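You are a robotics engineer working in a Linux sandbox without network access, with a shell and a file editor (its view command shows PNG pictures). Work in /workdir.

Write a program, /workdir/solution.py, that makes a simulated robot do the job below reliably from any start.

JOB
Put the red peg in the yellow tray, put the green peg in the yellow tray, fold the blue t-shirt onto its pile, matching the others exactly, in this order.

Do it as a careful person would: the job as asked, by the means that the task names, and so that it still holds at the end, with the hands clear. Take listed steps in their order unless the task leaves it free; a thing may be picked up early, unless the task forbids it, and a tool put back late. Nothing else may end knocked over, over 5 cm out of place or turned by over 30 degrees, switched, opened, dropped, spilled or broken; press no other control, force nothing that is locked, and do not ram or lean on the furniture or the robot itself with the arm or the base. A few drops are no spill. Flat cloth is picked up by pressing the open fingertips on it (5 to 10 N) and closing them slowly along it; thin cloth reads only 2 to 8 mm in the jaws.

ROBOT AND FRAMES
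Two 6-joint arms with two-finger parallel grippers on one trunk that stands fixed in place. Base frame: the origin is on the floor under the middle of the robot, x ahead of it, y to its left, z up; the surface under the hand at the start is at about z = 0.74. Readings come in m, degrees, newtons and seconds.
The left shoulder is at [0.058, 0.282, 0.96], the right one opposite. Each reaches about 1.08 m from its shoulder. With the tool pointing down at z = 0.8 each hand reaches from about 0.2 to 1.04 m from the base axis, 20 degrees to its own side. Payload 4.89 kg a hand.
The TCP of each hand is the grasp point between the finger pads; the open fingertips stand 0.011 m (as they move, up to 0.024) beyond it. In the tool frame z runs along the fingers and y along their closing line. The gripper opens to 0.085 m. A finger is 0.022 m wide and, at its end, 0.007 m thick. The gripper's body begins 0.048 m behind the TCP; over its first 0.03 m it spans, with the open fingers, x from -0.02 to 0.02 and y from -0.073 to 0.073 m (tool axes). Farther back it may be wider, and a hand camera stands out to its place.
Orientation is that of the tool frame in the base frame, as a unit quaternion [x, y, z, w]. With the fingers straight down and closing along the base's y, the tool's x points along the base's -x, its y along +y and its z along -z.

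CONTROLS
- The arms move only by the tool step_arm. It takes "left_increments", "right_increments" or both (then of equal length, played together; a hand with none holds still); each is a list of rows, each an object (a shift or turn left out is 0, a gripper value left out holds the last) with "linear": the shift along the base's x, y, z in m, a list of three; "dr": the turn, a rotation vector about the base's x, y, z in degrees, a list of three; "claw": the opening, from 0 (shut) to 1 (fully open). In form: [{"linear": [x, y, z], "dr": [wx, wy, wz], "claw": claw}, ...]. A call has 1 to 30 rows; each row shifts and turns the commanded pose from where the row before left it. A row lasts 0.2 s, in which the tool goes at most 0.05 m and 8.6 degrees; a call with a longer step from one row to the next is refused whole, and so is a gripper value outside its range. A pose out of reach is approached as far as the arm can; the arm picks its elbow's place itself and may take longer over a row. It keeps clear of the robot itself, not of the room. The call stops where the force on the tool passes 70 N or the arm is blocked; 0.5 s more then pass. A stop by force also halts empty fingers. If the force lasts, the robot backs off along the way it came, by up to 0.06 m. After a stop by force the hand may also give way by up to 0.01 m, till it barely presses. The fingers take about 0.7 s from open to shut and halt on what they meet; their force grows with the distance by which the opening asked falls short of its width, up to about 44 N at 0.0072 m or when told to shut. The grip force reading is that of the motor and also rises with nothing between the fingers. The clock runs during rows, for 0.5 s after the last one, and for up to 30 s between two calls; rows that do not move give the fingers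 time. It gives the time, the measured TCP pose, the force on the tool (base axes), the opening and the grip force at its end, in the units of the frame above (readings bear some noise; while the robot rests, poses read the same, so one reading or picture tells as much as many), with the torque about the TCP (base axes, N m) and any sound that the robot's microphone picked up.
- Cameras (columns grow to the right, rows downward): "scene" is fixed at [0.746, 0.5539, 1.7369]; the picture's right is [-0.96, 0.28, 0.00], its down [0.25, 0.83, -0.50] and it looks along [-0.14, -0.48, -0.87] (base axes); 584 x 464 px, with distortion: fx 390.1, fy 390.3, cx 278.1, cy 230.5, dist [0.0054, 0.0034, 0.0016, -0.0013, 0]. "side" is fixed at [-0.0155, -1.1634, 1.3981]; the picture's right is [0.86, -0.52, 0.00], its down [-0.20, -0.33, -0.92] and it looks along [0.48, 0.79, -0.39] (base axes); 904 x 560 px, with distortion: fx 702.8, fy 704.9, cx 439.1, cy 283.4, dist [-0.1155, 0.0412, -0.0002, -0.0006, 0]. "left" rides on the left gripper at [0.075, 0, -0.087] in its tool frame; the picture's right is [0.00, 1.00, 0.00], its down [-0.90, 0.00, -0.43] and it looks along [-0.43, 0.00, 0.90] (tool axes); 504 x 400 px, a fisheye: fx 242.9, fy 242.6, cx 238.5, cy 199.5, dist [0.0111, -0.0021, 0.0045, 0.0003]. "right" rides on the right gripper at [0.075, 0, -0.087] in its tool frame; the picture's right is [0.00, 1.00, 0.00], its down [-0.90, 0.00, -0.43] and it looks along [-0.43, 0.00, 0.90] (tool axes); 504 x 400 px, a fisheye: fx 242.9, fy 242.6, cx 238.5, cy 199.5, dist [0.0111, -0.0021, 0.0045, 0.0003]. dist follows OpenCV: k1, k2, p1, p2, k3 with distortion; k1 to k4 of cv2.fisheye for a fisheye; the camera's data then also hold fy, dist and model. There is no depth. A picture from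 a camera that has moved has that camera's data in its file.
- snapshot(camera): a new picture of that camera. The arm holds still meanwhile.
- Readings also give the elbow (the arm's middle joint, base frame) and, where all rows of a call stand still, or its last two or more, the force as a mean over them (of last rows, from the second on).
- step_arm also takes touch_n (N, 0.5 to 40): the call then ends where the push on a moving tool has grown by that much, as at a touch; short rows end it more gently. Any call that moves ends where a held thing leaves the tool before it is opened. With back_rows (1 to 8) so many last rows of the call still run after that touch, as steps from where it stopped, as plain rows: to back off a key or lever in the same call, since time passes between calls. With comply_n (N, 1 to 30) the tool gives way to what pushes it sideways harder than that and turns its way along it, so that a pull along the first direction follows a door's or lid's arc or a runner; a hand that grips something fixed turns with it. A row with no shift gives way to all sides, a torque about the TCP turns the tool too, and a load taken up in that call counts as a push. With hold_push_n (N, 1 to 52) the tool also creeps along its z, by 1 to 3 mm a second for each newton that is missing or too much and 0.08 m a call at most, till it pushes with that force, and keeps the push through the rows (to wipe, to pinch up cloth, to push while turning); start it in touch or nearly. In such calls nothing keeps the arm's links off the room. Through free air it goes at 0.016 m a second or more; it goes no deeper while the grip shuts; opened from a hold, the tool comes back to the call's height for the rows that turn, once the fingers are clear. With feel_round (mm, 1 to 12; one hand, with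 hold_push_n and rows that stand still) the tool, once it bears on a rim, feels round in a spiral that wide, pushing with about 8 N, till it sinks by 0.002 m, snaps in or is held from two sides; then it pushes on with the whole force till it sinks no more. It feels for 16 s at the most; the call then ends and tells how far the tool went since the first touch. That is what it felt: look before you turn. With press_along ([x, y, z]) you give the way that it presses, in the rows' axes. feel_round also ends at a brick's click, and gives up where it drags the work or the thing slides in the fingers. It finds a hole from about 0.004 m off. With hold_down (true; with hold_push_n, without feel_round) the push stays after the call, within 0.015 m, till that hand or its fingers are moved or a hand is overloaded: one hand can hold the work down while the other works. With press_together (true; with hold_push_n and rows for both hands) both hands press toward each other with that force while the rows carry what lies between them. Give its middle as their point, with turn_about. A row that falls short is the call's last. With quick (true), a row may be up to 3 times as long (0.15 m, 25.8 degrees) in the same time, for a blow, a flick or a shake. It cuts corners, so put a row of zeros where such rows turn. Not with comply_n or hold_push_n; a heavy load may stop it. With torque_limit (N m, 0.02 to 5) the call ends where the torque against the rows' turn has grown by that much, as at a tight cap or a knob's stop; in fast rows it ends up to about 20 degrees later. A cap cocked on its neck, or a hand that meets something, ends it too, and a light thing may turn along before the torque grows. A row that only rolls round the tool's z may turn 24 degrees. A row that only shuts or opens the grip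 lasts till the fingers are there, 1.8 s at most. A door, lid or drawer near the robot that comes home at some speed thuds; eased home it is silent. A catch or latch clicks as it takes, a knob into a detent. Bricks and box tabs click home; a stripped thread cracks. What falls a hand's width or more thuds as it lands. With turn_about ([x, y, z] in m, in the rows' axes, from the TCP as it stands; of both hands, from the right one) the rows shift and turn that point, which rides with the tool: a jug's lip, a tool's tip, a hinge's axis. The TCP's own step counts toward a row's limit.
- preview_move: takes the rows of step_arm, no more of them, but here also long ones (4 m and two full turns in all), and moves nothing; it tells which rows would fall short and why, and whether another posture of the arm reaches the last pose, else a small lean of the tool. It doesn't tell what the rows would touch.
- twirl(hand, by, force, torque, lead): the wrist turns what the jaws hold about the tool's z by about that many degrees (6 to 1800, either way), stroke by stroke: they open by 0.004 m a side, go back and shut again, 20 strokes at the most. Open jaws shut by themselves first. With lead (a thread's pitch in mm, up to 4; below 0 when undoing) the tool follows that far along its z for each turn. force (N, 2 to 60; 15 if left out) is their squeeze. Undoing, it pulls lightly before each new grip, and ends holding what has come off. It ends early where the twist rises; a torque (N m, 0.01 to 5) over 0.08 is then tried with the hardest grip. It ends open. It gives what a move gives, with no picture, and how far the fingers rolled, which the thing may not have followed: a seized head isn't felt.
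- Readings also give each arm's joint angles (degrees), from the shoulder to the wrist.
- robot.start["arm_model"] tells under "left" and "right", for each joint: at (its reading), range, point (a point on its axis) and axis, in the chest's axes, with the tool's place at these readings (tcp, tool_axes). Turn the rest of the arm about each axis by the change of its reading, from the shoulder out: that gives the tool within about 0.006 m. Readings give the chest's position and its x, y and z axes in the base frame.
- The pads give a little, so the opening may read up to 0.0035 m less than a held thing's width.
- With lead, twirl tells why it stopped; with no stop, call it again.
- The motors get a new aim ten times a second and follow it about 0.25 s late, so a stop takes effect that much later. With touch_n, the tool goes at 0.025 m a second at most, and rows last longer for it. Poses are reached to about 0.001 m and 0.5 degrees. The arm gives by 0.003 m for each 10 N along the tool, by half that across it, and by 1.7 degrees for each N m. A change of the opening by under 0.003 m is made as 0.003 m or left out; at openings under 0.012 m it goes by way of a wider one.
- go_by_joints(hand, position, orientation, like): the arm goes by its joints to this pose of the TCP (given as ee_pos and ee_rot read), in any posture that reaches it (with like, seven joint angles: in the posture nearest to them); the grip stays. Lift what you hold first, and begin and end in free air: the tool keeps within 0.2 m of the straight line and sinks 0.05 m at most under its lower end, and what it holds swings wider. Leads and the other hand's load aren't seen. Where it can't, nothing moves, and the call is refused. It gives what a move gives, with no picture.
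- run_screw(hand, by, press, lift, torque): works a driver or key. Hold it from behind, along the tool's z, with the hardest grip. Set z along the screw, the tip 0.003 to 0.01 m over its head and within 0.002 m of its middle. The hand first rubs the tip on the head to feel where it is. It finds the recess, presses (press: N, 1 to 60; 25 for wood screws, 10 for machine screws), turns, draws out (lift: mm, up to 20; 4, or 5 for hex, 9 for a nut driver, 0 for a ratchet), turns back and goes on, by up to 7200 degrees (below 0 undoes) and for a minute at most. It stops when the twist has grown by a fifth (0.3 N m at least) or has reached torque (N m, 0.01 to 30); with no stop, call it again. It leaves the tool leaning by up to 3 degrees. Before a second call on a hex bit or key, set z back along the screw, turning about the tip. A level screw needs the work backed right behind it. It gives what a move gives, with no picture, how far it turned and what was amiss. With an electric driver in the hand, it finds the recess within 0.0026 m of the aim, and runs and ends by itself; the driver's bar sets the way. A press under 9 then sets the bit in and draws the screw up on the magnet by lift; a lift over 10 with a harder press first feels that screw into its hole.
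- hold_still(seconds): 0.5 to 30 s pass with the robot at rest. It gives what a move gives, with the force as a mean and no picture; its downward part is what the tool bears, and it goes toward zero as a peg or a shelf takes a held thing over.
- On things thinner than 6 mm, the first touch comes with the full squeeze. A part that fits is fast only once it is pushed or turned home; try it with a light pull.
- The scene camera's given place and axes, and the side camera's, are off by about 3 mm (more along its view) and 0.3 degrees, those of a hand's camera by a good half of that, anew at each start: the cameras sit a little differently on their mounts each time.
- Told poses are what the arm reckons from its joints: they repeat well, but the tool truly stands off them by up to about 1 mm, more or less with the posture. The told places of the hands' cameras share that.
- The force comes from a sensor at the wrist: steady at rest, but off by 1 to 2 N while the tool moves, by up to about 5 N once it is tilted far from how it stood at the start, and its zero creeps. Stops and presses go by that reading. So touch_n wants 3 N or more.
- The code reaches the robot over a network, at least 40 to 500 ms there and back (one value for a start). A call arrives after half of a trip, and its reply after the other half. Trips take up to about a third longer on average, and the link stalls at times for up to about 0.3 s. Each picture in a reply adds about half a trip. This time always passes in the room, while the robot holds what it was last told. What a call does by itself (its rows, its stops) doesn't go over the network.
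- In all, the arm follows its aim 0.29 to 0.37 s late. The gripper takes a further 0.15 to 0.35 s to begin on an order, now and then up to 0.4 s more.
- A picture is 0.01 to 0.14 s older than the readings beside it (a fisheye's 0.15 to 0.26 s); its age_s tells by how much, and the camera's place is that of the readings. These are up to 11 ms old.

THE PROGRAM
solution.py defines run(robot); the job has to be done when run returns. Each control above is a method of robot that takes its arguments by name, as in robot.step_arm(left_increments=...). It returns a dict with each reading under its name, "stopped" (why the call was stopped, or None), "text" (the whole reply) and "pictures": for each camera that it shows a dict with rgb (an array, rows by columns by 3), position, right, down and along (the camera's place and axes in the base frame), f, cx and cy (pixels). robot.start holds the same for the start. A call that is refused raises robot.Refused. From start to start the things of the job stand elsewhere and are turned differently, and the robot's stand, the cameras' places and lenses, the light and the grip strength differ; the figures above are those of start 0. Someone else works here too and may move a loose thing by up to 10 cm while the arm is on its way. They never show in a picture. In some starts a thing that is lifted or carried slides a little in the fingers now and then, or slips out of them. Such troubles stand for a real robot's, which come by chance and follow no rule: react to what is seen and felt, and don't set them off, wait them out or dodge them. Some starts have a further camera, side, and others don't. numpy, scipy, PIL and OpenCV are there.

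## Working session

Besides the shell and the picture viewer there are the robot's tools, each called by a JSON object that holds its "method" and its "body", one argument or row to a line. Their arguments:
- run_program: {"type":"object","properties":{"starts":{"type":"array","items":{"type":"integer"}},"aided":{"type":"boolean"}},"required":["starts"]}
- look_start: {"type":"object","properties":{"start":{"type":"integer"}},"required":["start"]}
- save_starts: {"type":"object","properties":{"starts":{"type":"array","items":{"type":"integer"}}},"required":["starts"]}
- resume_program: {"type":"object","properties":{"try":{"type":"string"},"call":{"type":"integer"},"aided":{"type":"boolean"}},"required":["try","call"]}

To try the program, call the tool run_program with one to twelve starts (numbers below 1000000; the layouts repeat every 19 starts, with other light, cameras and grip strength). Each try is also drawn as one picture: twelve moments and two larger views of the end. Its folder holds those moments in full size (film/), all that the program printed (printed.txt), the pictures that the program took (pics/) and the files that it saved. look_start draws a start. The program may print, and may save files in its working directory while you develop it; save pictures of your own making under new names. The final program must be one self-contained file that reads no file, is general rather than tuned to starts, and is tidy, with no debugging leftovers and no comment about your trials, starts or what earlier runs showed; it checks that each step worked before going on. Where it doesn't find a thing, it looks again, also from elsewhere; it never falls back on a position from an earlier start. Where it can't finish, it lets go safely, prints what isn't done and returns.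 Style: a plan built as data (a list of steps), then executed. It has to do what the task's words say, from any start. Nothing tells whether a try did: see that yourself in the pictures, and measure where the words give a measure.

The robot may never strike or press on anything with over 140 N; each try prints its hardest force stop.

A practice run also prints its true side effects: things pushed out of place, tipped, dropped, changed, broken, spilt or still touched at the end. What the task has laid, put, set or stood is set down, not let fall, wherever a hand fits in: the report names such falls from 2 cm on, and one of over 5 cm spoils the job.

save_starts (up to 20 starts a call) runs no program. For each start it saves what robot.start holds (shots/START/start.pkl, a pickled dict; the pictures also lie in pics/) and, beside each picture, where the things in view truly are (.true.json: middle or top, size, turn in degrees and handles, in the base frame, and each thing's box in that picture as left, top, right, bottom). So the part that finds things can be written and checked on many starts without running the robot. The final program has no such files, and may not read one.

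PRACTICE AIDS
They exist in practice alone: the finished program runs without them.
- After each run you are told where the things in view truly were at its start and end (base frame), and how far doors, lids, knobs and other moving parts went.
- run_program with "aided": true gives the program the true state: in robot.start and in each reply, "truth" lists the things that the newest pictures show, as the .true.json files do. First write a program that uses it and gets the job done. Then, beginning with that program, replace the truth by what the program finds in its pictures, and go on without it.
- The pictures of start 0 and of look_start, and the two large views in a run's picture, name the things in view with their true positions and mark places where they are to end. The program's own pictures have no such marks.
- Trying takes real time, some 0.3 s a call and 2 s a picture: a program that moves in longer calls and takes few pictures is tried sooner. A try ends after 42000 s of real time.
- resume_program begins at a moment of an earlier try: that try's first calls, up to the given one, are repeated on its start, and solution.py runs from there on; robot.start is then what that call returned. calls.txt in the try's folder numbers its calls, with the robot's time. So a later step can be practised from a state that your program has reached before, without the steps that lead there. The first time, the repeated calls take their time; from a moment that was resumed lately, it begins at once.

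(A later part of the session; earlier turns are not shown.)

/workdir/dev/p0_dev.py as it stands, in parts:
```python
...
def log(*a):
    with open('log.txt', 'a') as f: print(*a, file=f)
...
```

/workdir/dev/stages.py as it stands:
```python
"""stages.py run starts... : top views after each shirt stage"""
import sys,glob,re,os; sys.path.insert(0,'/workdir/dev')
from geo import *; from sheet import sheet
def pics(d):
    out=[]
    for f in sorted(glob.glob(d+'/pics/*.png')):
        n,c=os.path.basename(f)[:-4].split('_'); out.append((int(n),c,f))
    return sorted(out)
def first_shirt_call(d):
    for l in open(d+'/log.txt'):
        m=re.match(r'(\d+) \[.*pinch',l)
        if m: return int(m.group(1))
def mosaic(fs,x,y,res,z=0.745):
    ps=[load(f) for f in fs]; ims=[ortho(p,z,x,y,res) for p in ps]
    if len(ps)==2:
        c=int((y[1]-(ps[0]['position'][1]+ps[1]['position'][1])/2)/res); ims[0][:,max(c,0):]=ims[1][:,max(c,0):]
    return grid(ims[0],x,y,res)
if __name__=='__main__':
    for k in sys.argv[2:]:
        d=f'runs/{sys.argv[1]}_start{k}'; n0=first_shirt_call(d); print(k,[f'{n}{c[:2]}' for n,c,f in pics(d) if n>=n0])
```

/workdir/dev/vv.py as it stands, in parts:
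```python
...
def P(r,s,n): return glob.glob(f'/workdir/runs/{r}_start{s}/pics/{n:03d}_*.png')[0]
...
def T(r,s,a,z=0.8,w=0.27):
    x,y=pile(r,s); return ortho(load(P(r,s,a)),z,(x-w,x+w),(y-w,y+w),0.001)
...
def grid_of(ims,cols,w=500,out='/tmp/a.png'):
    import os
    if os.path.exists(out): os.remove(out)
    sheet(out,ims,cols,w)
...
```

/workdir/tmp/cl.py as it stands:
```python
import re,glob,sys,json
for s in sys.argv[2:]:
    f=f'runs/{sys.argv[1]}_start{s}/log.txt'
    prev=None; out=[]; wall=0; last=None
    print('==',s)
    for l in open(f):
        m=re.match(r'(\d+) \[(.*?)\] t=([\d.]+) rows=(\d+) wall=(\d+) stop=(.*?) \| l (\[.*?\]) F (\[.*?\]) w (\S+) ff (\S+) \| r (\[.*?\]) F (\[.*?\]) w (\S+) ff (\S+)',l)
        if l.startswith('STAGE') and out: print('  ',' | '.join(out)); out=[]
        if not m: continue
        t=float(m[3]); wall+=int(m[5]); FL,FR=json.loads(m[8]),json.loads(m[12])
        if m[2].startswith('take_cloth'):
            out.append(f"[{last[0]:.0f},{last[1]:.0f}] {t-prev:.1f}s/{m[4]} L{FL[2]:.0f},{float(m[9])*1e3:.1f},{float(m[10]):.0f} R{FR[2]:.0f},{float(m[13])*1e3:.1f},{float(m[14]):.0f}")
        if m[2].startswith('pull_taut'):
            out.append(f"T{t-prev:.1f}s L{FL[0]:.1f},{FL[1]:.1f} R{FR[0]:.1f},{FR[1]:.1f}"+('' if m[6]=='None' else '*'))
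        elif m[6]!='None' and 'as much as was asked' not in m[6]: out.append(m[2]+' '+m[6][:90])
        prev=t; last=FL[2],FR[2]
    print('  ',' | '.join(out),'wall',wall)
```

{"method": "run_program", "body": {
  "starts": [2,4,1,12,7,11],
  "aided": true
}}

```text
start 2: the program ran to its end; ended at 151 s after 104 calls; force stops 0; side effects: none; picture: runs/022_start2/film.png
truly, at the start (base frame, m): red peg middle [0.622, 0.29, 0.748], turned -162.0 degrees; peg tray top [0.83, -0.54, 0.744], turned -90.0 degrees; green peg middle [0.883, 0.214, 0.748], turned -105.0 degrees; blue t-shirt middle [0.601, -0.088, 0.749], its own corners (two of the hem, then the upper outer ends) [[0.623, -0.114, 0.767], [0.602, 0.009, 0.75], [0.634, -0.201, 0.771], [0.672, 0.227, 0.741]], the middle of its top edge [0.751, -0.149, 0.742], 43% lying open; folded blue t-shirt middle [0.56, -0.574, 0.769], turned -86.0 degrees; folded blue t-shirt middle [0.576, -0.578, 0.749], turned -89.0 degrees; yellow tray middle [0.83, -0.54, 0.755], turned -90.0 degrees
truly, at the end (base frame, m): red peg middle [0.827, -0.564, 0.752], turned 180.0 degrees; peg tray top [0.83, -0.54, 0.744], turned -90.0 degrees; green peg middle [0.825, -0.515, 0.752], turned 179.0 degrees; blue t-shirt middle [0.884, 0.335, 0.766], its own corners (two of the hem, then the upper outer ends) [[1.05, 0.392, 0.746], [0.96, 0.193, 0.744], [0.881, 0.333, 0.741], [0.587, 0.297, 0.741]], the middle of its top edge [0.815, 0.353, 0.746], 23% lying open
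Could not spread the shirt: the arms did not get where they had to.
Could not spread the shirt: cannot make out the shoulders of the shirt.
Could not spread the shirt: cannot make out the shoulders of the shirt.
Could not spread the shirt: cannot make out the shoulders of the shirt.
Could not spread the shirt: cannot make out the shoulders of the shirt.
Could not spread the shirt: cannot make out the shoulders of the shirt.
Could not spread the shirt: cannot make out the shoulders of the shirt.
Could not spread the shirt: cannot make out the shoulders of the shirt.
Could not spread the shirt: cannot make out the shoulders of the shirt.
Not done: spread the shirt; check that it lies flat; fold the first side; check the first fold; fold the second side; check the second fold; fold the shirt in half; check the half fold; slide the shirt within reach; slide the pile within reach; lay the shirt on the pile; slide the pile back; check the result.

start 4: the program ran to its end; ended at 266 s after 167 calls; force stops 0; side effects: none; picture: runs/022_start4/film.png
truly, at the start (base frame, m): red peg middle [0.721, 0.437, 0.748], turned 94.0 degrees; peg tray top [0.88, -0.49, 0.744], turned -90.0 degrees; green peg middle [0.907, 0.302, 0.748], turned -121.0 degrees; blue t-shirt middle [0.64, -0.028, 0.749], its own corners (two of the hem, then the upper outer ends) [[0.663, -0.054, 0.767], [0.637, 0.068, 0.75], [0.677, -0.141, 0.771], [0.698, 0.289, 0.741]], the middle of its top edge [0.793, -0.084, 0.742], 44% lying open; folded blue t-shirt middle [0.611, -0.525, 0.769], turned -91.0 degrees; folded blue t-shirt middle [0.628, -0.534, 0.749], turned -94.0 degrees
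truly, at the end (base frame, m): red peg middle [0.88, -0.516, 0.752], turned -180.0 degrees; peg tray top [0.88, -0.49, 0.744], turned -90.0 degrees; green peg middle [0.876, -0.464, 0.752], turned 178.0 degrees; blue t-shirt middle [0.565, 0.177, 0.749], its own corners (two of the hem, then the upper outer ends) [[0.657, -0.159, 0.759], [0.511, -0.166, 0.757], [0.521, 0.261, 0.745], [0.628, 0.247, 0.767]], the middle of its top edge [0.558, 0.32, 0.75], 48% lying open
Could not check the half fold: the half fold is not square.
Could not check that it lies flat: the shirt lies face down.
Could not spread the shirt: cannot make out the shoulders of the shirt.
Could not spread the shirt: cannot make out the shoulders of the shirt.
Could not spread the shirt: cannot make out the shoulders of the shirt.
Could not spread the shirt: cannot make out the shoulders of the shirt.
Could not spread the shirt: cannot make out the shoulders of the shirt.
Could not spread the shirt: cannot make out the shoulders of the shirt.
Could not spread the shirt: cannot make out the shoulders of the shirt.
Not done: spread the shirt; check that it lies flat; fold the first side; check the first fold; fold the second side; check the second fold; fold the shirt in half; check the half fold; slide the shirt within reach; slide the pile within reach; lay the shirt on the pile; slide the pile back; check the result.

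start 1: the program ran to its end; ended at 342 s after 176 calls; force stops 0; side effects: none; picture: runs/022_start1/film.png
truly, at the start (base frame, m): red peg middle [0.635, 0.483, 0.748], turned 136.0 degrees; peg tray top [0.73, -0.39, 0.744], turned -90.0 degrees; green peg middle [0.414, 0.593, 0.748], turned 102.0 degrees; blue t-shirt middle [0.478, 0.073, 0.749], its own corners (two of the hem, then the upper outer ends) [[0.502, 0.048, 0.767], [0.474, 0.169, 0.75], [0.518, -0.038, 0.771], [0.531, 0.392, 0.741]], the middle of its top edge [0.633, 0.021, 0.742], 44% lying open; yellow tray middle [0.73, -0.39, 0.755], turned -90.0 degrees; folded blue t-shirt middle [0.471, -0.409, 0.769], turned -87.0 degrees; folded blue t-shirt middle [0.488, -0.413, 0.749], turned -89.0 degrees
truly, at the end (base frame, m): red peg middle [0.73, -0.415, 0.752], turned 180.0 degrees; peg tray top [0.73, -0.39, 0.744], turned -90.0 degrees; green peg middle [0.728, -0.367, 0.752], turned -179.0 degrees; blue t-shirt middle [0.456, -0.412, 0.793], its own corners (two of the hem, then the upper outer ends) [[0.584, -0.344, 0.794], [0.584, -0.471, 0.785], [0.558, -0.49, 0.791], [0.459, -0.272, 0.762]], the middle of its top edge [0.634, -0.372, 0.781], 29% lying open; folded blue t-shirt middle [0.47, -0.415, 0.769], turned -84.0 degrees; folded blue t-shirt middle [0.486, -0.414, 0.749], turned -87.0 degrees; yellow tray middle [0.73, -0.39, 0.755], turned -90.0 degrees
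Could not check the second fold: the second fold is out of place.
Both pegs are in the tray and the shirt is folded on its pile.

start 12: the program ran to its end; ended at 338 s after 181 calls; force stops 0; side effects: none; picture: runs/022_start12/film.png
truly, at the start (base frame, m): red peg middle [0.496, 0.402, 0.748], turned 129.0 degrees; peg tray top [0.78, -0.44, 0.744], turned -90.0 degrees; green peg middle [0.67, 0.395, 0.748], turned 140.0 degrees; blue t-shirt middle [0.521, -0.007, 0.749], its own corners (two of the hem, then the upper outer ends) [[0.547, -0.03, 0.767], [0.507, 0.088, 0.75], [0.571, -0.114, 0.771], [0.543, 0.315, 0.741]], the middle of its top edge [0.679, -0.045, 0.742], 44% lying open; yellow tray middle [0.78, -0.44, 0.755], turned -90.0 degrees; folded blue t-shirt middle [0.508, -0.448, 0.769], turned -90.0 degrees; folded blue t-shirt middle [0.525, -0.456, 0.749], turned -93.0 degrees
truly, at the end (base frame, m): red peg middle [0.78, -0.467, 0.752], turned -179.0 degrees; peg tray top [0.78, -0.44, 0.744], turned -90.0 degrees; green peg middle [0.779, -0.419, 0.752], turned -179.0 degrees; blue t-shirt middle [0.49, -0.451, 0.793], its own corners (two of the hem, then the upper outer ends) [[0.625, -0.376, 0.791], [0.621, -0.52, 0.787], [0.564, -0.567, 0.789], [0.468, -0.355, 0.788]], the middle of its top edge [0.676, -0.449, 0.781], 30% lying open; folded blue t-shirt middle [0.508, -0.448, 0.769], turned -90.0 degrees; folded blue t-shirt middle [0.525, -0.456, 0.749], turned -93.0 degrees
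Could not check the first fold: the first fold is out of place.
Both pegs are in the tray and the shirt is folded on its pile.

start 7: the program ran to its end; ended at 380 s after 229 calls; force stops 0; side effects: none; picture: runs/022_start7/film.png
truly, at the start (base frame, m): red peg middle [0.708, 0.305, 0.748], turned 26.0 degrees; peg tray top [0.83, -0.54, 0.744], turned -90.0 degrees; green peg middle [0.868, 0.243, 0.748], turned -21.0 degrees; blue t-shirt middle [0.571, -0.107, 0.749], its own corners (two of the hem, then the upper outer ends) [[0.597, -0.13, 0.767], [0.557, -0.012, 0.75], [0.621, -0.214, 0.771], [0.593, 0.215, 0.741]], the middle of its top edge [0.729, -0.145, 0.742], 44% lying open; folded blue t-shirt middle [0.569, -0.564, 0.769], turned -89.0 degrees; folded blue t-shirt middle [0.587, -0.571, 0.749], turned -92.0 degrees
truly, at the end (base frame, m): red peg middle [0.83, -0.565, 0.752], turned 0.0 degrees; peg tray top [0.83, -0.54, 0.744], turned -90.0 degrees; green peg middle [0.828, -0.519, 0.752], turned -1.0 degrees; blue t-shirt middle [0.502, 0.619, 0.742], its own corners (two of the hem, then the upper outer ends) [[0.57, 0.622, 0.759], [0.649, 0.67, 0.518], [0.38, 0.616, 0.757], [0.545, 0.58, 0.788]], the middle of its top edge [0.483, 0.625, 0.748], 14% lying open
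Could not check that it lies flat: the shirt does not lie flat.
Could not check that it lies flat: the shirt lies face down.
Could not check the half fold: the half fold is not square.
Could not check that it lies flat: the shirt does not lie as expected.
Could not spread the shirt: the arms did not get where they had to.
Could not check that it lies flat: the shirt does not lie as expected.
Could not spread the shirt: the arms did not get where they had to.
Could not spread the shirt: the arms did not get where they had to.
Could not spread the shirt: the shirt lies out of reach.
Not done: spread the shirt; check that it lies flat; fold the first side; check the first fold; fold the second side; check the second fold; fold the shirt in half; check the half fold; slide the shirt within reach; slide the pile within reach; lay the shirt on the pile; slide the pile back; check the result.

start 11: the program ran to its end; ended at 514 s after 233 calls; force stops 0; side effects: none; picture: runs/022_start11/film.png
truly, at the start (base frame, m): red peg middle [0.466, 0.327, 0.748], turned 95.0 degrees; peg tray top [0.78, -0.49, 0.744], turned -90.0 degrees; green peg middle [0.744, 0.33, 0.748], turned 52.0 degrees; blue t-shirt middle [0.568, -0.033, 0.749], its own corners (two of the hem, then the upper outer ends) [[0.589, -0.06, 0.767], [0.571, 0.063, 0.75], [0.598, -0.147, 0.771], [0.646, 0.28, 0.741]], the middle of its top edge [0.717, -0.098, 0.742], 43% lying open; yellow tray middle [0.78, -0.49, 0.755], turned -90.0 degrees; folded blue t-shirt middle [0.513, -0.527, 0.769], turned -89.0 degrees; folded blue t-shirt middle [0.531, -0.534, 0.749], turned -92.0 degrees
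truly, at the end (base frame, m): red peg middle [0.778, -0.515, 0.752], turned -178.0 degrees; peg tray top [0.78, -0.49, 0.744], turned -90.0 degrees; green peg middle [0.779, -0.468, 0.752], turned 0.0 degrees; blue t-shirt middle [0.535, 0.141, 0.749], its own corners (two of the hem, then the upper outer ends) [[0.649, -0.203, 0.742], [0.453, -0.208, 0.745], [0.492, 0.317, 0.78], [0.698, 0.24, 0.741]], the middle of its top edge [0.535, 0.427, 0.743], 67% lying open
Could not check the first fold: the second side does not lie open.
Could not check that it lies flat: the shirt lies face down.
Could not check that it lies flat: the shirt lies face down.
Could not check that it lies flat: the shirt does not lie flat.
Could not check that it lies flat: the shirt lies face down.
Could not check that it lies flat: the shirt does not lie flat.
Could not check that it lies flat: the shirt lies face down.
Could not check that it lies flat: the shirt does not lie flat.
Could not check that it lies flat: the shirt lies face down.
Not done: check that it lies flat; fold the first side; check the first fold; fold the second side; check the second fold; fold the shirt in half; check the half fold; slide the shirt within reach; slide the pile within reach; lay the shirt on the pile; slide the pile back; check the result.
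```

```bash
cd /workdir; python3 tmp/cl.py 022 2 4 1 12 7 11; for s in 2 4 1 12 7 11; do echo == $s; grep "   flat\|   one side\|   strip\|   bundle\|neck by\|on pile\|SETBACK\|INJECT\|spread \|heap \|turn over\|SHORT\|taut " runs/022_start$s/log.txt | grep -v "^[0-9]\|STAGE" | cut -c1-200 | uniq | head -40; done
```

```text
== 2
   [5,11] 2.4s/8 L4,2.9,4 R8,6.4,13 | [4,8] 1.9s/6 L4,2.0,20 R8,6.4,13 | [1,8] 2.3s/8 L1,2.0,19 R6,3.6,3 | [1,6] 2.0s/6 L1,2.0,20 R6,2.9,20 | carry<hang_and_lay<lay_flat stopped in row 16 (right hand): the held thing left the tool; the commanded pose is now th
    wall 1914
== 4
   [4,4] 3.1s/8 L7,2.8,34 R5,3.6,10 | [7,5] 1.9s/6 L7,2.8,33 R5,3.2,38 | [1,3] 2.9s/8 L1,2.8,34 R5,6.0,14 | T3.7s L1.9,-2.8 R-0.6,1.6*
   [4,4] 2.4s/8 L6,4.4,4 R7,3.2,38 | [6,7] 1.9s/6 L8,3.2,37 R8,3.2,37
   [4,5] 3.0s/8 L5,2.8,38 R6,3.6,37
   [3,4] 7.7s/11 L6,8.0,5 R8,3.6,38 | [6,8] 2.0s/6 L5,5.6,8 R8,3.6,38 | [5,8] 1.9s/6 L6,4.0,38 R8,3.6,38
   [9,11] 3.1s/8 L8,5.6,26 R8,4.4,38
    wall 4174
== 1
   [7,7] 2.5s/8 L5,3.6,19 R4,3.6,18 | [-1,7] 2.5s/8 L-1,3.2,19 R7,4.0,45 | T2.4s L-0.2,-5.6 R0.9,3.6*
   [6,6] 2.6s/8 L7,3.2,45 R7,3.2,45
   [7,8] 3.2s/8 L6,4.0,9 R5,4.4,7 | [6,5] 2.1s/6 L5,3.2,44 R5,3.6,45
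   [7,9] 3.2s/8 L7,4.0,17 R8,7.2,12 | T4.2s L0.4,-3.2 R0.9,1.8*
   [6,5] 3.2s/8 L4,4.0,7 R7,3.6,45 | [4,7] 2.1s/6 L4,3.2,45 R7,3.6,45
   [5,5] 3.2s/8 L5,3.2,45 R3,3.6,44
   [8,5] 5.0s/11 L8,5.2,45 R7,3.6,46
   [6,8] 4.1s/12 L6,8.4,44 R7,9.6,42
    wall 6039
== 12
   [7,5] 3.0s/8 L5,3.6,10 R7,7.2,4 | [5,7] 2.7s/6 L5,3.6,10 R7,3.6,27 | [-2,6] 2.4s/8 L-2,3.6,10 R7,4.0,28 | T3.9s L-0.6,-3.5 R2.1,7.8
   [2,5] 3.0s/8 L5,4.0,8 R7,5.0,4 | [5,7] 1.9s/6 L5,3.6,17 R7,3.6,26
   [6,6] 2.4s/8 L6,3.6,28 R7,4.0,11 | T3.6s L-1.5,-3.0 R2.3,6.4*
   [5,3] 3.0s/8 L5,4.7,4 R5,4.0,10 | [5,5] 1.9s/6 L5,3.6,28 R5,4.0,10
   [5,1] 2.4s/8 L5,3.6,9 R4,4.0,10 | [5,4] 1.9s/6 L5,3.2,28 R4,4.0,10 | [5,4] 2.0s/6 L5,3.2,28 R5,3.2,28
   [5,1] 3.8s/11 L6,8.6,4 R3,4.7,5 | [6,3] 2.5s/6 L9,4.3,28 R3,3.6,28
   [4,2] 3.7s/12 L6,8.6,24 R5,7.9,22
    wall 6175
== 7
   [6,5] 2.9s/8 L6,4.0,9 R6,3.6,33 | [6,6] 1.8s/6 L6,3.2,32 R6,3.6,33 | [-0,6] 2.3s/8 L-0,3.2,32 R7,4.4,33 | T2.6s L-1.1,-0.9 R-1.7,3.4*
   [6,6] 2.8s/8 L6,3.6,13 R6,3.6,33 | T3.9s L-1.2,-0.9 R-1.9,3.7
   [5,4] 2.9s/8 L6,3.6,27 R6,4.0,10 | T3.7s L-0.9,-0.5 R-1.7,2.9*
   [3,2] 3.0s/8 L7,8.4,4 R4,4.4,8 | [7,4] 2.4s/6 L7,3.6,32 R4,3.6,33
   [5,1] 2.2s/8 L7,3.2,33 R3,3.2,33
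   [7,2] 3.6s/11 L6,7.1,7 R3,5.7,5 | [6,3] 1.9s/6 L6,4.4,33 R4,4.0,29
   [10,7] 2.9s/8 L8,7.1,25 R5,6.1,4 | [8,5] 1.8s/6 L8,7.1,25 R4,3.2,20
   [8,6] 2.9s/8 L9,7.1,4 R8,4.8,6 | [9,8] 1.8s/6 L7,4.8,8 R8,3.2,32 | [7,8] 2.6s/6 L6,3.6,33 R7,3.2,33
   [10,17] 2.9s/8 L9,2.3,15 R13,7.1,15
   [18,6] 2.2s/8 L17,4.4,20 R9,8.0,23 | carry<unfold<spread_shirt stopped in row 5 (left hand): the arm was blocked (forearm on something outside); the comm
   [7,8] 2.3s/8 L13,4.0,4 R6,8.4,33 | [13,6] 1.8s/6 L12,3.2,32 R5,8.4,32 | carry<unfold<spread_shirt stopped in row 7 (left hand): the arm was blocked (forearm on something outside); the comm
    wall 7436
== 11
   [4,5] 3.9s/8 L5,3.2,24 R7,4.3,25 | [-0,9] 2.7s/8 L-0,3.2,24 R7,4.3,25 | T3.2s L-0.3,-1.2 R0.5,0.9*
   [5,5] 2.7s/8 L6,5.9,3 R8,3.2,10 | [6,8] 2.2s/6 L5,4.0,6 R8,3.2,11 | [5,8] 2.2s/6 L5,3.2,25 R8,3.2,10
   [7,6] 3.3s/8 L6,4.3,4 R7,5.9,4 | [6,7] 2.3s/6 L6,3.2,25 R7,3.6,19 | T4.1s L-0.2,0.8 R0.1,-0.6
   [5,5] 3.3s/8 L6,3.2,25 R7,6.5,6 | [6,7] 2.9s/6 L6,3.2,24 R7,4.3,25 | T4.4s L0.0,-0.6 R0.6,1.4
   [6,6] 3.5s/8 L6,4.3,25 R6,5.2,5 | [6,6] 2.2s/6 L6,4.3,25 R7,4.0,25 | T4.3s L-0.2,1.5 R0.5,-0.2
   [8,4] 3.8s/8 L5,4.3,25 R7,5.9,4 | [5,7] 2.2s/6 L5,4.3,25 R5,3.6,17 | T4.2s L-0.1,-0.7 R0.2,1.5*
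   [5,5] 3.4s/8 L8,4.9,15 R7,3.6,25 | T4.3s L-0.7,0.1 R0.5,0.3
   [4,4] 2.6s/8 L7,3.6,25 R8,4.0,8 | [7,8] 2.9s/6 L8,3.6,25 R8,3.6,24 | T4.2s L-0.4,-0.2 R0.5,1.0*
   [6,6] 2.7s/8 L6,4.3,25 R7,5.2,5 | [6,7] 2.3s/6 L5,4.3,25 R8,4.0,24 | T4.4s L-0.5,-0.8 R0.5,0.9*
   [8,7] 2.9s/8 L8,5.2,16 R8,3.6,25 | T4.2s L-0.2,-1.0 R0.6,1.0*
    wall 9454
== 2
   SHORT 0.002 right joints allow a turn about the tool's z of: [190.0, -150.0]
   SHORT 0.002 left joints allow a turn about the tool's z of: [220.0, -120.0]
   SHORT 0.002 right joints allow a turn about the tool's z of: [190.0, -150.0]
   spread 0.145 0.588
   heap [0.741 0.042] 12.8 0.37
   SHORT 0.002 left joints allow a turn about the tool's z of: [260.0, -80.0] / right joints allow a turn about the tool's z of: [250.0, -90.0]
   SETBACK spread the shirt the arms did not get where they had to
   spread 0.07 0.285
   heap [0.871 0.24 ] -85.0 0.27
   SETBACK spread the shirt cannot make out the shoulders of the shirt
   spread 0.07 0.288
   heap [0.872 0.24 ] -85.0 0.27
   SETBACK spread the shirt cannot make out the shoulders of the shirt
   spread 0.07 0.288
   heap [0.872 0.24 ] -85.1 0.27
   SETBACK spread the shirt cannot make out the shoulders of the shirt
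   spread 0.07 0.288
   heap [0.871 0.24 ] -85.0 0.27
   SETBACK spread the shirt cannot make out the shoulders of the shirt
   spread 0.071 0.288
   heap [0.872 0.24 ] -85.1 0.27
   SETBACK spread the shirt cannot make out the shoulders of the shirt
   spread 0.07 0.288
   heap [0.872 0.24 ] -84.9 0.27
   SETBACK spread the shirt cannot make out the shoulders of the shirt
   spread 0.07 0.285
   heap [0.871 0.24 ] -84.9 0.27
   SETBACK spread the shirt cannot make out the shoulders of the shirt
   spread 0.071 0.288
   heap [0.871 0.24 ] -85.1 0.27
   SETBACK spread the shirt cannot make out the shoulders of the shirt
== 4
   SHORT 0.002 left joints allow a turn about the tool's z of: [220.0, -130.0]
   SHORT 0.003 right joints allow a turn about the tool's z of: [190.0, -150.0]
   SHORT 0.002 left joints allow a turn about the tool's z of: [220.0, -130.0]
   SHORT 0.003 right joints allow a turn about the tool's z of: [180.0, -160.0]
   spread 0.142 0.575
   heap [ 0.784 -0.09 ] -6.6 0.55
   SHORT 0.01 right joints allow a turn about the tool's z of: [260.0, -90.0]
   taut 0.587 of 0.6
   flat [0.598 0.384] 88.9 0.92 side 88.5 [-0.648 -0.231] 0.3 [0.58785   0.1648987]
   one side [0.552 0.393] 89.8 0.95 fold 90.3 [-0.001 -0.146] sleeve [-0.16  -0.183] corner [-0.626 -0.078] 0.266
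   strip [0.559 0.391] 89.8 0.94 90.8 [-0.   -0.01] edges [[0.135, 0.138, 0.139, 0.14, 0.138, 0.138, 0.137, 0.137, 0.136, 0.139, 0.139, 0.14], [0.137, 0.136, 0.138, 0.139, 0.141, 0.141, 0.14, 0.139, 0
   bundle [0.556 0.023] -89.4 hem [0.283 0.   ] lengths [0.323, 0.332, 0.337, 0.349, 0.325] widths [[-0.142, 0.14], [-0.14, 0.139], [-0.141, 0.141], [-0.141, 0.143], [-0.142, 0.14]]
   neck by print [ 0.343 -0.002]
   INJECTED the half fold is not square
   SETBACK check the half fold the half fold is not square
   spread 0.094 0.35
   flat [0.517 0.392] 95.3 0.61 side 86.5 [-0.577 -0.13 ] 0.157 None
   SETBACK check that it lies flat the shirt lies face down
   spread 0.157 0.568
   heap [0.475 0.225] 154.4 0.27
   SETBACK spread the shirt cannot make out the shoulders of the shirt
   spread 0.157 0.568
   heap [ 0.669 -0.001] -22.2 0.24
   SETBACK spread the shirt cannot make out the shoulders of the shirt
   spread 0.157 0.568
   heap [0.652 0.32 ] 27.5 0.28
   SETBACK spread the shirt cannot make out the shoulders of the shirt
   spread 0.158 0.568
   heap [ 0.668 -0.001] -22.4 0.24
   SETBACK spread the shirt cannot make out the shoulders of the shirt
   spread 0.158 0.568
   heap [0.668 0.005] -22.3 0.23
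   SETBACK spread the shirt cannot make out the shoulders of the shirt
   spread 0.157 0.568
   heap [0.478 0.003] -151.0 0.24
   SETBACK spread the shirt cannot make out the shoulders of the shirt
   spread 0.158 0.568
   heap [0.664 0.224] 24.5 0.28
   SETBACK spread the shirt cannot make out the shoulders of the shirt
== 1
   SHORT 0.002 left joints allow a turn about the tool's z of: [220.0, -120.0]
   SHORT 0.002 right joints allow a turn about the tool's z of: [180.0, -160.0]
   SHORT 0.002 left joints allow a turn about the tool's z of: [220.0, -120.0]
   SHORT 0.002 right joints allow a turn about the tool's z of: [180.0, -160.0]
   spread 0.144 0.578
   heap [0.626 0.02 ] -4.7 0.55
   SHORT 0.042 right joints allow a turn about the tool's z of: [250.0, -90.0]
   taut 0.552 of 0.6
   flat [0.569 0.417] 87.7 0.94 side 84.3 [-0.65 -0.22] 0.298 [0.5525836 0.1993678]
   one side [0.548 0.433] 87.5 0.92 fold 90.5 [-0.007 -0.139] sleeve [-0.179 -0.17 ] corner [-0.638 -0.06 ] 0.258
   strip [0.557 0.43 ] 86.6 0.93 91.3 [-0.    -0.006] edges [[0.137, 0.141, 0.144, 0.144, 0.138, 0.135, 0.136, 0.137, 0.136, 0.139, 0.14, 0.141], [0.14, 0.139, 0.14, 0.139, 0.143, 0.142, 0.141, 0.14, 
   INJECTED the second fold is out of place
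   SETBACK check the second fold the second fold is out of place
   spread 0.184 0.678
   turn over [0.675 0.45 ] 93.1 -0.6719999999999997 -0.014999999999999125
   SHORT 0.002 right joints allow a turn about the tool's z of: [260.0, -80.0]
   taut 0.638 of 0.642
   flat [0.438 0.396] 92.2 0.73 side 93.6 [-0.647 -0.255] 0.236 [0.45951146 0.17575872]
   one side [0.554 0.425] 88.8 0.83 fold 91.2 [-0.006 -0.154] sleeve [-0.181 -0.177] corner [-0.642 -0.077] 0.266
   strip [0.56  0.423] 90.7 0.86 92.3 [-0.001 -0.022] edges [[0.139, 0.139, 0.141, 0.138, 0.137, 0.139, 0.139, 0.138, 0.135, 0.137, 0.139, 0.138], [0.138, 0.138, 0.139, 0.139, 0.142, 0.14, 0.141, 0.13
   bundle [0.564 0.058] -88.6 hem [ 0.289 -0.007] lengths [0.322, 0.306, 0.306, 0.31, 0.311] widths [[-0.153, 0.136], [-0.144, 0.145], [-0.146, 0.146], [-0.147, 0.147], [-0.148, 0.144]]
   neck by print [ 0.345 -0.006]
   on pile Box([0.4677, -0.4105], 3.2, [0.3528, 0.2792]) [-0.179 -0.163] [0.179 0.142] neck [ 0.165 -0.01 ] Box([0.4682, -0.4208], 3.2, [0.3583, 0.305]) fill 0.899
== 12
   SHORT 0.003 left joints allow a turn about the tool's z of: [220.0, -120.0]
   SHORT 0.003 right joints allow a turn about the tool's z of: [190.0, -160.0]
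   SHORT 0.002 left joints allow a turn about the tool's z of: [220.0, -120.0]
   SHORT 0.002 right joints allow a turn about the tool's z of: [180.0, -160.0]
   spread 0.145 0.578
   heap [ 0.673 -0.045] 0.4 0.54
   taut 0.6 of 0.6
   flat [0.563 0.392] 90.5 0.94 side 88.8 [-0.657 -0.22 ] 0.304 [0.5540488  0.17366508]
   one side [0.548 0.408] 89.4 0.93 fold 90.0 [-0.001 -0.138] sleeve [-0.162 -0.178] corner [-0.635 -0.076] 0.266
   INJECTED the first fold is out of place
   SETBACK check the first fold the first fold is out of place
   spread 0.267 0.685
   turn over [0.79 0.43] 90.0 -0.6779999999999997 -0.05399999999999916
   SHORT 0.013 right joints allow a turn about the tool's z of: [260.0, -90.0]
   taut 0.594 of 0.609
   flat [0.544 0.411] 89.2 0.92 side 89.9 [-0.658 -0.247] 0.297 [0.5527208 0.1899093]
   one side [0.552 0.422] 88.3 0.95 fold 90.0 [-0.004 -0.145] sleeve [-0.18  -0.171] corner [-0.634 -0.073] 0.263
   strip [0.554 0.42 ] 88.8 0.94 90.4 [-0.    -0.005] edges [[0.139, 0.145, 0.145, 0.143, 0.138, 0.139, 0.137, 0.137, 0.137, 0.143, 0.142, 0.141], [0.137, 0.139, 0.139, 0.139, 0.141, 0.14, 0.14, 0.14,
   bundle [0.551 0.058] -87.7 hem [ 0.293 -0.009] lengths [0.326, 0.356, 0.341, 0.353, 0.331] widths [[-0.146, 0.141], [-0.146, 0.145], [-0.146, 0.148], [-0.148, 0.149], [-0.15, 0.147]]
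   neck by print [ 0.341 -0.015]
   on pile Box([0.5048, -0.4515], 0.0, [0.354, 0.278]) [-0.18 -0.16] [0.18  0.156] neck [ 0.161 -0.017] Box([0.5047, -0.4538], 0.0, [0.36, 0.3165]) fill 0.902
== 7
   SHORT 0.002 right joints allow a turn about the tool's z of: [190.0, -150.0]
   SHORT 0.002 left joints allow a turn about the tool's z of: [220.0, -120.0]
   SHORT 0.003 right joints allow a turn about the tool's z of: [190.0, -150.0]
   spread 0.145 0.575
   heap [ 0.723 -0.146] 0.6 0.53
   SHORT 0.029 right joints allow a turn about the tool's z of: [260.0, -90.0]
   taut 0.568 of 0.6
   flat [0.567 0.386] 88.8 0.93 side 88.8 [-0.654 -0.234] 0.308 [0.557311   0.17359161]
   INJECTED the shirt does not lie flat
   SETBACK check that it lies flat the shirt does not lie flat
   spread 0.309 0.678
   turn over [0.803 0.407] 88.7 -0.6789999999999997 -0.06699999999999917
   taut 0.597 of 0.597
   flat [0.554 0.389] 88.4 0.95 side 90.0 [-0.653 -0.257] 0.3 None
   SETBACK check that it lies flat the shirt lies face down
   spread 0.3 0.68
   turn over [0.792 0.41 ] 90.0 -0.6729999999999997 -0.06699999999999917
   SHORT 0.009 right joints allow a turn about the tool's z of: [260.0, -90.0]
   taut 0.581 of 0.591
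   flat [0.558 0.389] 87.2 0.9 side 90.0 [-0.63  -0.261] 0.291 [0.5734079  0.17535377]
   one side [0.553 0.404] 85.9 0.9 fold 89.6 [-0.009 -0.145] sleeve [-0.172 -0.164] corner [-0.635 -0.085] 0.26
   strip [0.553 0.405] 86.5 0.9 90.5 [-0.    -0.005] edges [[0.143, 0.146, 0.144, 0.142, 0.142, 0.14, 0.141, 0.139, 0.139, 0.139, 0.142, 0.14], [0.136, 0.141, 0.143, 0.142, 0.144, 0.144, 0.146, 0.143,
   bundle [0.545 0.042] -84.7 hem [ 0.284 -0.018] lengths [0.31, 0.336, 0.334, 0.34, 0.326] widths [[-0.147, 0.139], [-0.148, 0.142], [-0.15, 0.158], [-0.152, 0.153], [-0.154, 0.149]]
   neck by print [ 0.345 -0.034]
   SETBACK check the half fold the half fold is not square
   spread 0.099 0.352
   SETBACK check that it lies flat the shirt does not lie as expected
   spread 0.102 0.373
   SHORT 0.501 right hand out of reach, approached as far as the arm can: row 10 (row 10: the arm would meet the other arm; short by 0.037 m and 0.0 degrees) / left joints allow a turn about the tool'
   SETBACK spread the shirt the arms did not get where they had to
   SHORT 0.065 left hand out of reach, approached as far as the arm can: row 7 (row 7: the arm would meet the other arm; short by 0.026 m and 0.0 degrees) / left joints allow a turn about the tool's z
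   spread 0.054 0.268
   SETBACK check that it lies flat the shirt does not lie as expected
   spread 0.049 0.18
   SHORT 0.273 left joints allow a turn about the tool's z of: [60.0, -290.0] / right joints allow a turn about the tool's z of: [20.0, -320.0]
   SETBACK spread the shirt the arms did not get where they had to
   spread 0.044 0.16
   SHORT 0.209 left joints allow a turn about the tool's z of: [60.0, -290.0] / right joints allow a turn about the tool's z of: [20.0, -320.0]
   SETBACK spread the shirt the arms did not get where they had to
   spread 0.029 0.127
== 11
   SHORT 0.002 left joints allow a turn about the tool's z of: [220.0, -120.0]
   SHORT 0.002 right joints allow a turn about the tool's z of: [190.0, -160.0]
   spread 0.144 0.582
   heap [ 0.709 -0.1  ] -9.1 0.55
   SHORT 0.026 right joints allow a turn about the tool's z of: [260.0, -90.0]
   taut 0.571 of 0.6
   flat [0.565 0.379] 86.0 0.94 side 85.7 [-0.642 -0.244] 0.301 [0.54707617 0.16608249]
   one side [0.548 0.412] 89.9 0.94 fold 90.0 [-0.    -0.134] sleeve [-0.262 -0.168] corner [-0.544 -0.15 ] 0.266
   SETBACK check the first fold the second side does not lie open
   spread 0.266 0.68
   turn over [0.65 0.43] 112.0 -0.6189999999999997 0.011000000000001009
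   taut 0.615 of 0.615
   flat [0.41  0.367] 98.8 0.61 side 107.4 [-0.613 -0.28 ] 0.221 None
   SETBACK check that it lies flat the shirt lies face down
   spread 0.221 0.695
   turn over [0.606 0.395] 106.3 -0.6189999999999997 -0.03299999999999914
   taut 0.571 of 0.571
   flat [0.491 0.381] 89.6 0.74 side 99.9 [-0.596 -0.292] 0.234 None
   SETBACK check that it lies flat the shirt lies face down
   spread 0.235 0.65
   turn over [0.671 0.397] 100.0 -0.6159999999999997 -0.03399999999999914
   taut 0.567 of 0.567
   flat [0.603 0.377] 72.9 0.55 side 78.4 [-0.559 -0.29 ] 0.246 [0.5825287  0.20030321]
   SETBACK check that it lies flat the shirt does not lie flat
   spread 0.246 0.668
   turn over [0.638 0.418] 102.8 -0.6319999999999997 -0.016999999999999127
   SHORT 0.004 right joints allow a turn about the tool's z of: [260.0, -80.0]
   taut 0.595 of 0.6
   flat [0.594 0.349] 64.0 0.56 side 23.9 [-0.709 -0.122] 0.24 None
   SETBACK check that it lies flat the shirt lies face down
   spread 0.241 0.665
   turn over [0.621 0.397] 105.1 -0.6189999999999997 -0.026999999999999136
   taut 0.577 of 0.577
   flat [0.448 0.403] 89.0 0.65 side 104.0 [-0.584 -0.346] 0.242 [0.5848885  0.20443828]
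   SETBACK check that it lies flat the shirt does not lie flat
   spread 0.242 0.67
   turn over [0.623 0.418] 105.1 -0.6239999999999997 -0.023999999999999133
   SHORT 0.005 right joints allow a turn about the tool's z of: [260.0, -90.0]
   taut 0.579 of 0.585
   flat [0.604 0.36 ] 57.7 0.6 side 13.8 [-0.674 -0.159] 0.239 None
```

```bash
cd /workdir/dev; grep -h "heap" ../runs/013_start2/log.txt; grep -h "   heap" ../runs/0*_start*/log.txt | awk '{print $NF}' | sort | uniq -c; python3 - <<'EOF'
from vv import *
ims=[]
def allsn(r,s):
    out=[]; st=None
    for l in open(f'/workdir/runs/{r}_start{s}/log.txt'):
        if l.startswith('STAGE'): st=l.split()[1]
        m=re.match(r'(\d+) snap (\w+)',l)
        if m: out.append((st,m.group(2)))
    ps=[p for p in pics(f'/workdir/runs/{r}_start{s}') if p[0]>0]
    return [(st,p[0],p[1]) for p,(st,c) in zip(ps[len(ps)-len(out):],out)]
for s in (2,11): print(s,[a for a in allsn('022',s) if a[0] not in('pegs','survey')][:22])
EOF
```

```text
   heap [0.742 0.042] 13.5 0.36
      1 0.23
      3 0.24
      9 0.27
      2 0.28
      1 0.36
      1 0.37
      1 0.5
      1 0.51
      6 0.52
     11 0.53
     10 0.54
     17 0.55
      6 0.56
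      6 0.72
2 [('spread_shirt', 66, 'left'), ('spread_shirt', 67, 'right'), ('spread_shirt', 68, 'side'), ('spread_shirt', 81, 'right'), ('spread_shirt', 82, 'side'), ('spread_shirt', 94, 'left'), ('spread_shirt', 95, 'right'), ('spread_shirt', 96, 'side'), ('spread_shirt', 98, 'left'), ('spread_shirt', 99, 'right'), ('spread_shirt', 100, 'side'), ('spread_shirt', 103, 'left'), ('spread_shirt', 104, 'right'), ('spread_shirt', 105, 'side'), ('spread_shirt', 107, 'left'), ('spread_shirt', 108, 'right'), ('spread_shirt', 109, 'side'), ('spread_shirt', 111, 'left'), ('spread_shirt', 112, 'right'), ('spread_shirt', 113, 'side'), ('spread_shirt', 115, 'left'), ('spread_shirt', 116, 'right')]
11 [('spread_shirt', 81, 'left'), ('spread_shirt', 82, 'right'), ('spread_shirt', 83, 'side'), ('spread_shirt', 94, 'right'), ('spread_shirt', 95, 'side'), ('spread_shirt', 103, 'scene'), ('check_flat', 108, 'left'), ('check_flat', 109, 'right'), ('check_flat', 110, 'side'), ('fold_first_side', 118, 'scene'), ('check_first_fold', 123, 'left'), ('check_first_fold', 124, 'right'), ('check_first_fold', 125, 'side'), ('spread_shirt', 127, 'left'), ('spread_shirt', 128, 'right'), ('spread_shirt', 129, 'side'), ('spread_shirt', 137, 'scene'), ('check_flat', 142, 'left'), ('check_flat', 143, 'right'), ('check_flat', 144, 'side'), ('spread_shirt', 146, 'left'), ('spread_shirt', 147, 'right')]
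```

```bash
cd /workdir/dev; cat >> vv.py <<'EOF'
def allsn(r,s):
    out=[]; st=None
    for l in open(f'/workdir/runs/{r}_start{s}/log.txt'):
        if l.startswith('STAGE'): st=l.split()[1]
        m=re.match(r'(\d+) snap (\w+)',l)
        if m: out.append((st,m.group(2)))
    ps=[p for p in pics(f'/workdir/runs/{r}_start{s}') if p[0]>0]
    return [(st,p[0],p[1]) for p,(st,c) in zip(ps[len(ps)-len(out):],out)]
def looks(r,s,skip=('pegs','survey')):
    a=allsn(r,s); return [(x[0],x[1]) for x,y in zip(a,a[1:]) if x[2]=='left' and y[2]=='right' and x[0] not in skip]
def TOP(r,s,n,x=(0.28,1.05),y=(-0.35,0.55)): return mosaic([P(r,s,n),P(r,s,n+1)],x,y,0.0015)
EOF
python3 - <<'EOF'
from vv import *
R=lambda s,n: cv2.imread(P('022',s,n))
grid_of([TOP('022',2,66),TOP('022',11,81),TOP('022',11,108),TOP('022',11,123),R(11,118),R(11,125)],3,600)
EOF
grep -A14 "STAGE fold_first_side" ../runs/022_start11/log.txt | grep -v "^     T" | cut -c1-250 | head -20
```

```text
STAGE fold_first_side
   grip left [0.714 0.33  0.762] [87.  0.  0.]
   grip right [ 0.683 -0.248  0.762] [87.  0.  0.]
87 [carry<take_cloth<fold_first_side] t=186.5 rows=12 wall=6 stop=None | l [0.714, 0.332, 0.802] F [-0.5, 0.7, 1.1] w 0.0452 ff 0.1 | r [0.682, -0.249, 0.803] F [0.1, -0.4, 0.8] w 0.0452 ff 0.1
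88 [carry<take_cloth<fold_first_side] t=188.2 rows=3 wall=15 stop=None | l [0.714, 0.332, 0.764] F [-1.0, 0.6, 4.6] w 0.0455 ff 0.5 | r [0.683, -0.249, 0.765] F [-0.1, -0.4, 4.9] w 0.0455 ff 0.8
89 [take_cloth<fold_first_side] t=190.9 rows=8 wall=81 stop=None | l [0.714, 0.332, 0.766] F [-1.0, 0.2, 5.5] w 0.0059 ff 2.9 | r [0.683, -0.249, 0.768] F [-2.0, -0.6, 7.9] w 0.0032 ff 10.5
90 [take_cloth<fold_first_side] t=193.1 rows=6 wall=121 stop=None | l [0.714, 0.332, 0.766] F [-1.3, 0.5, 4.7] w 0.004 ff 5.7 | r [0.683, -0.249, 0.768] F [-1.6, -0.7, 8.0] w 0.0032 ff 10.8
91 [take_cloth<fold_first_side] t=195.3 rows=6 wall=141 stop=None | l [0.714, 0.332, 0.766] F [-1.1, 0.3, 4.8] w 0.0032 ff 25.4 | r [0.683, -0.249, 0.768] F [-1.9, -0.8, 8.0] w 0.0032 ff 10.2
92 [carry<hang_and_lay<fold_first_side] t=199.4 rows=15 wall=187 stop=None | l [0.965, 0.379, 1.279] F [-0.5, 0.4, -0.9] w 0.0032 ff 24.6 | r [0.963, -0.238, 1.279] F [-0.1, -0.4, -2.1] w 0.0029 ff 9.2
93 snap scene
```

View /tmp/a.png

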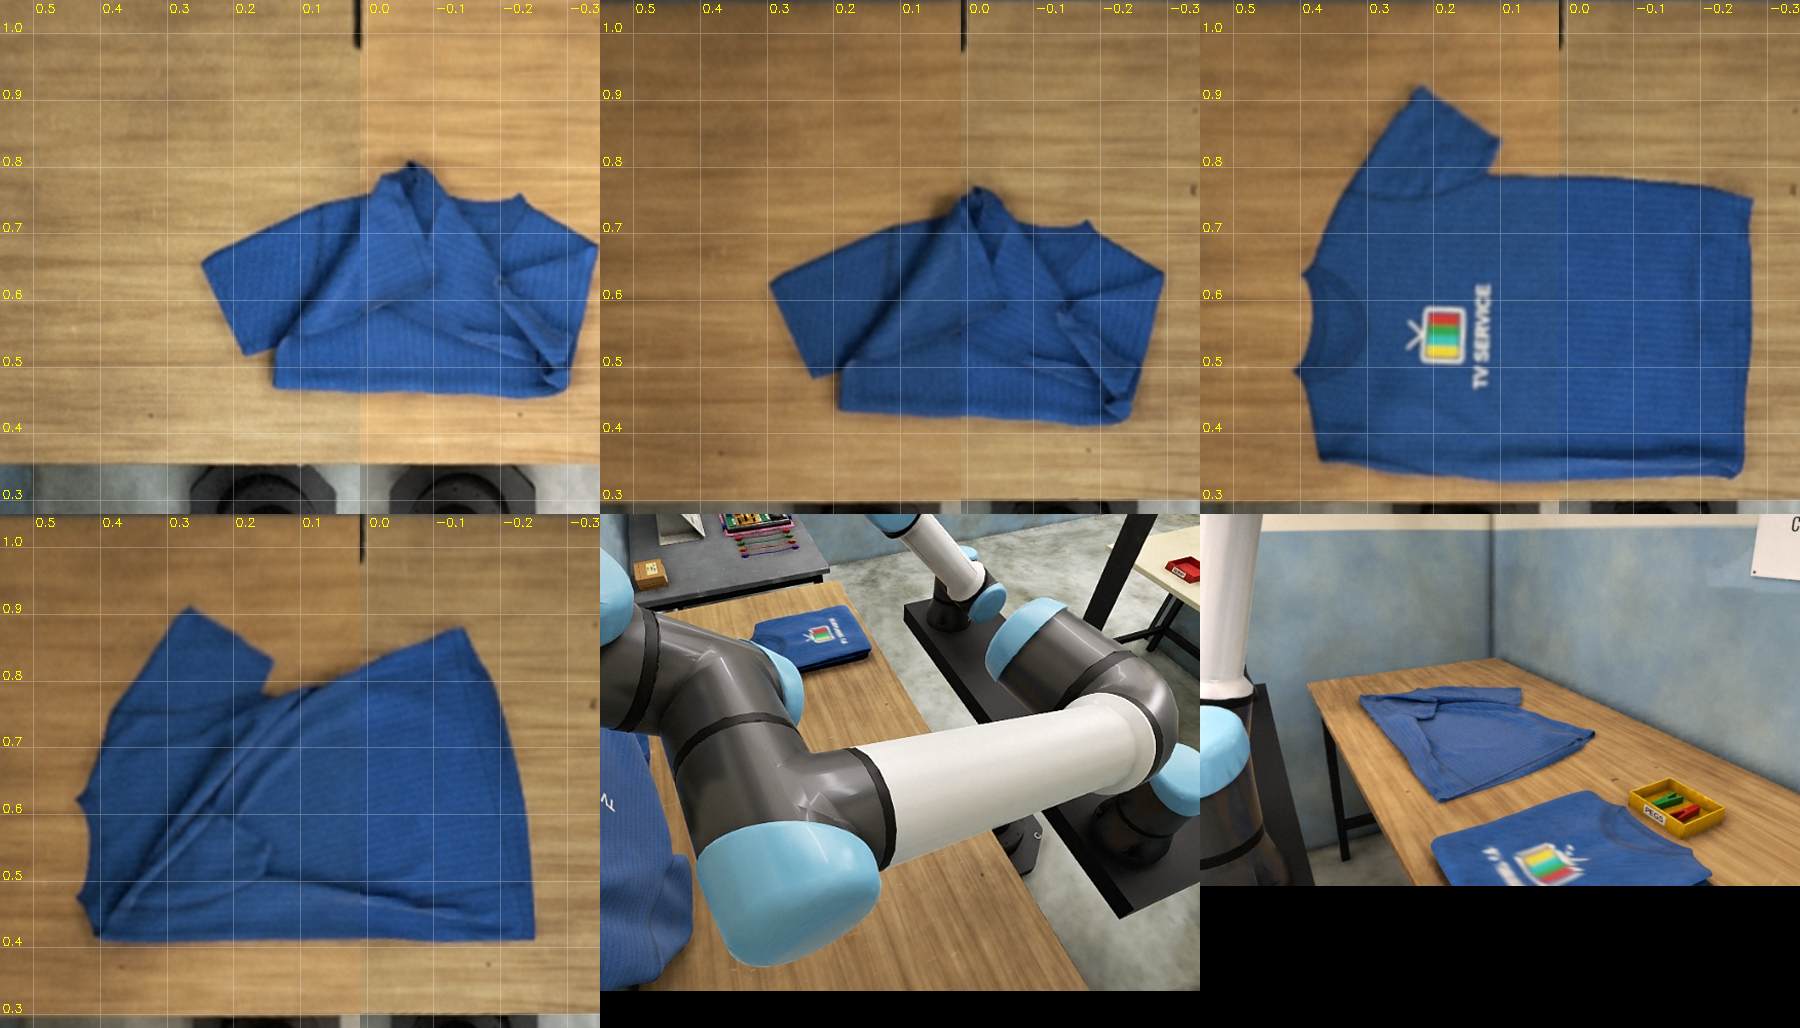

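```bash
cd /workdir/dev; python3 - <<'EOF'
from vv import *
ims=[]
for s in (4,1,12,7):
    L=looks('022',s); 
    i=[k for k,(st,n) in enumerate(L) if st=='check_half_fold'][0]
    ims+=[TOP('022',s,L[i-2][1],(0.3,1.0),(-0.35,0.5)),TOP('022',s,L[i-1][1],(0.3,1.0),(-0.35,0.5)),TOP('022',s,L[i][1],(0.33,0.8),(-0.36,0.21))]
    r=[n for st,n,c in allsn('022',s) if st=='check_result' and c=='right']
    ims.append(T('022',s,r[0]) if r else TOP('022',s,L[i+3][1],(0.3,1.0),(-0.35,0.5)))
grid_of(ims,4,450)
EOF
```

```text
(no output)
```

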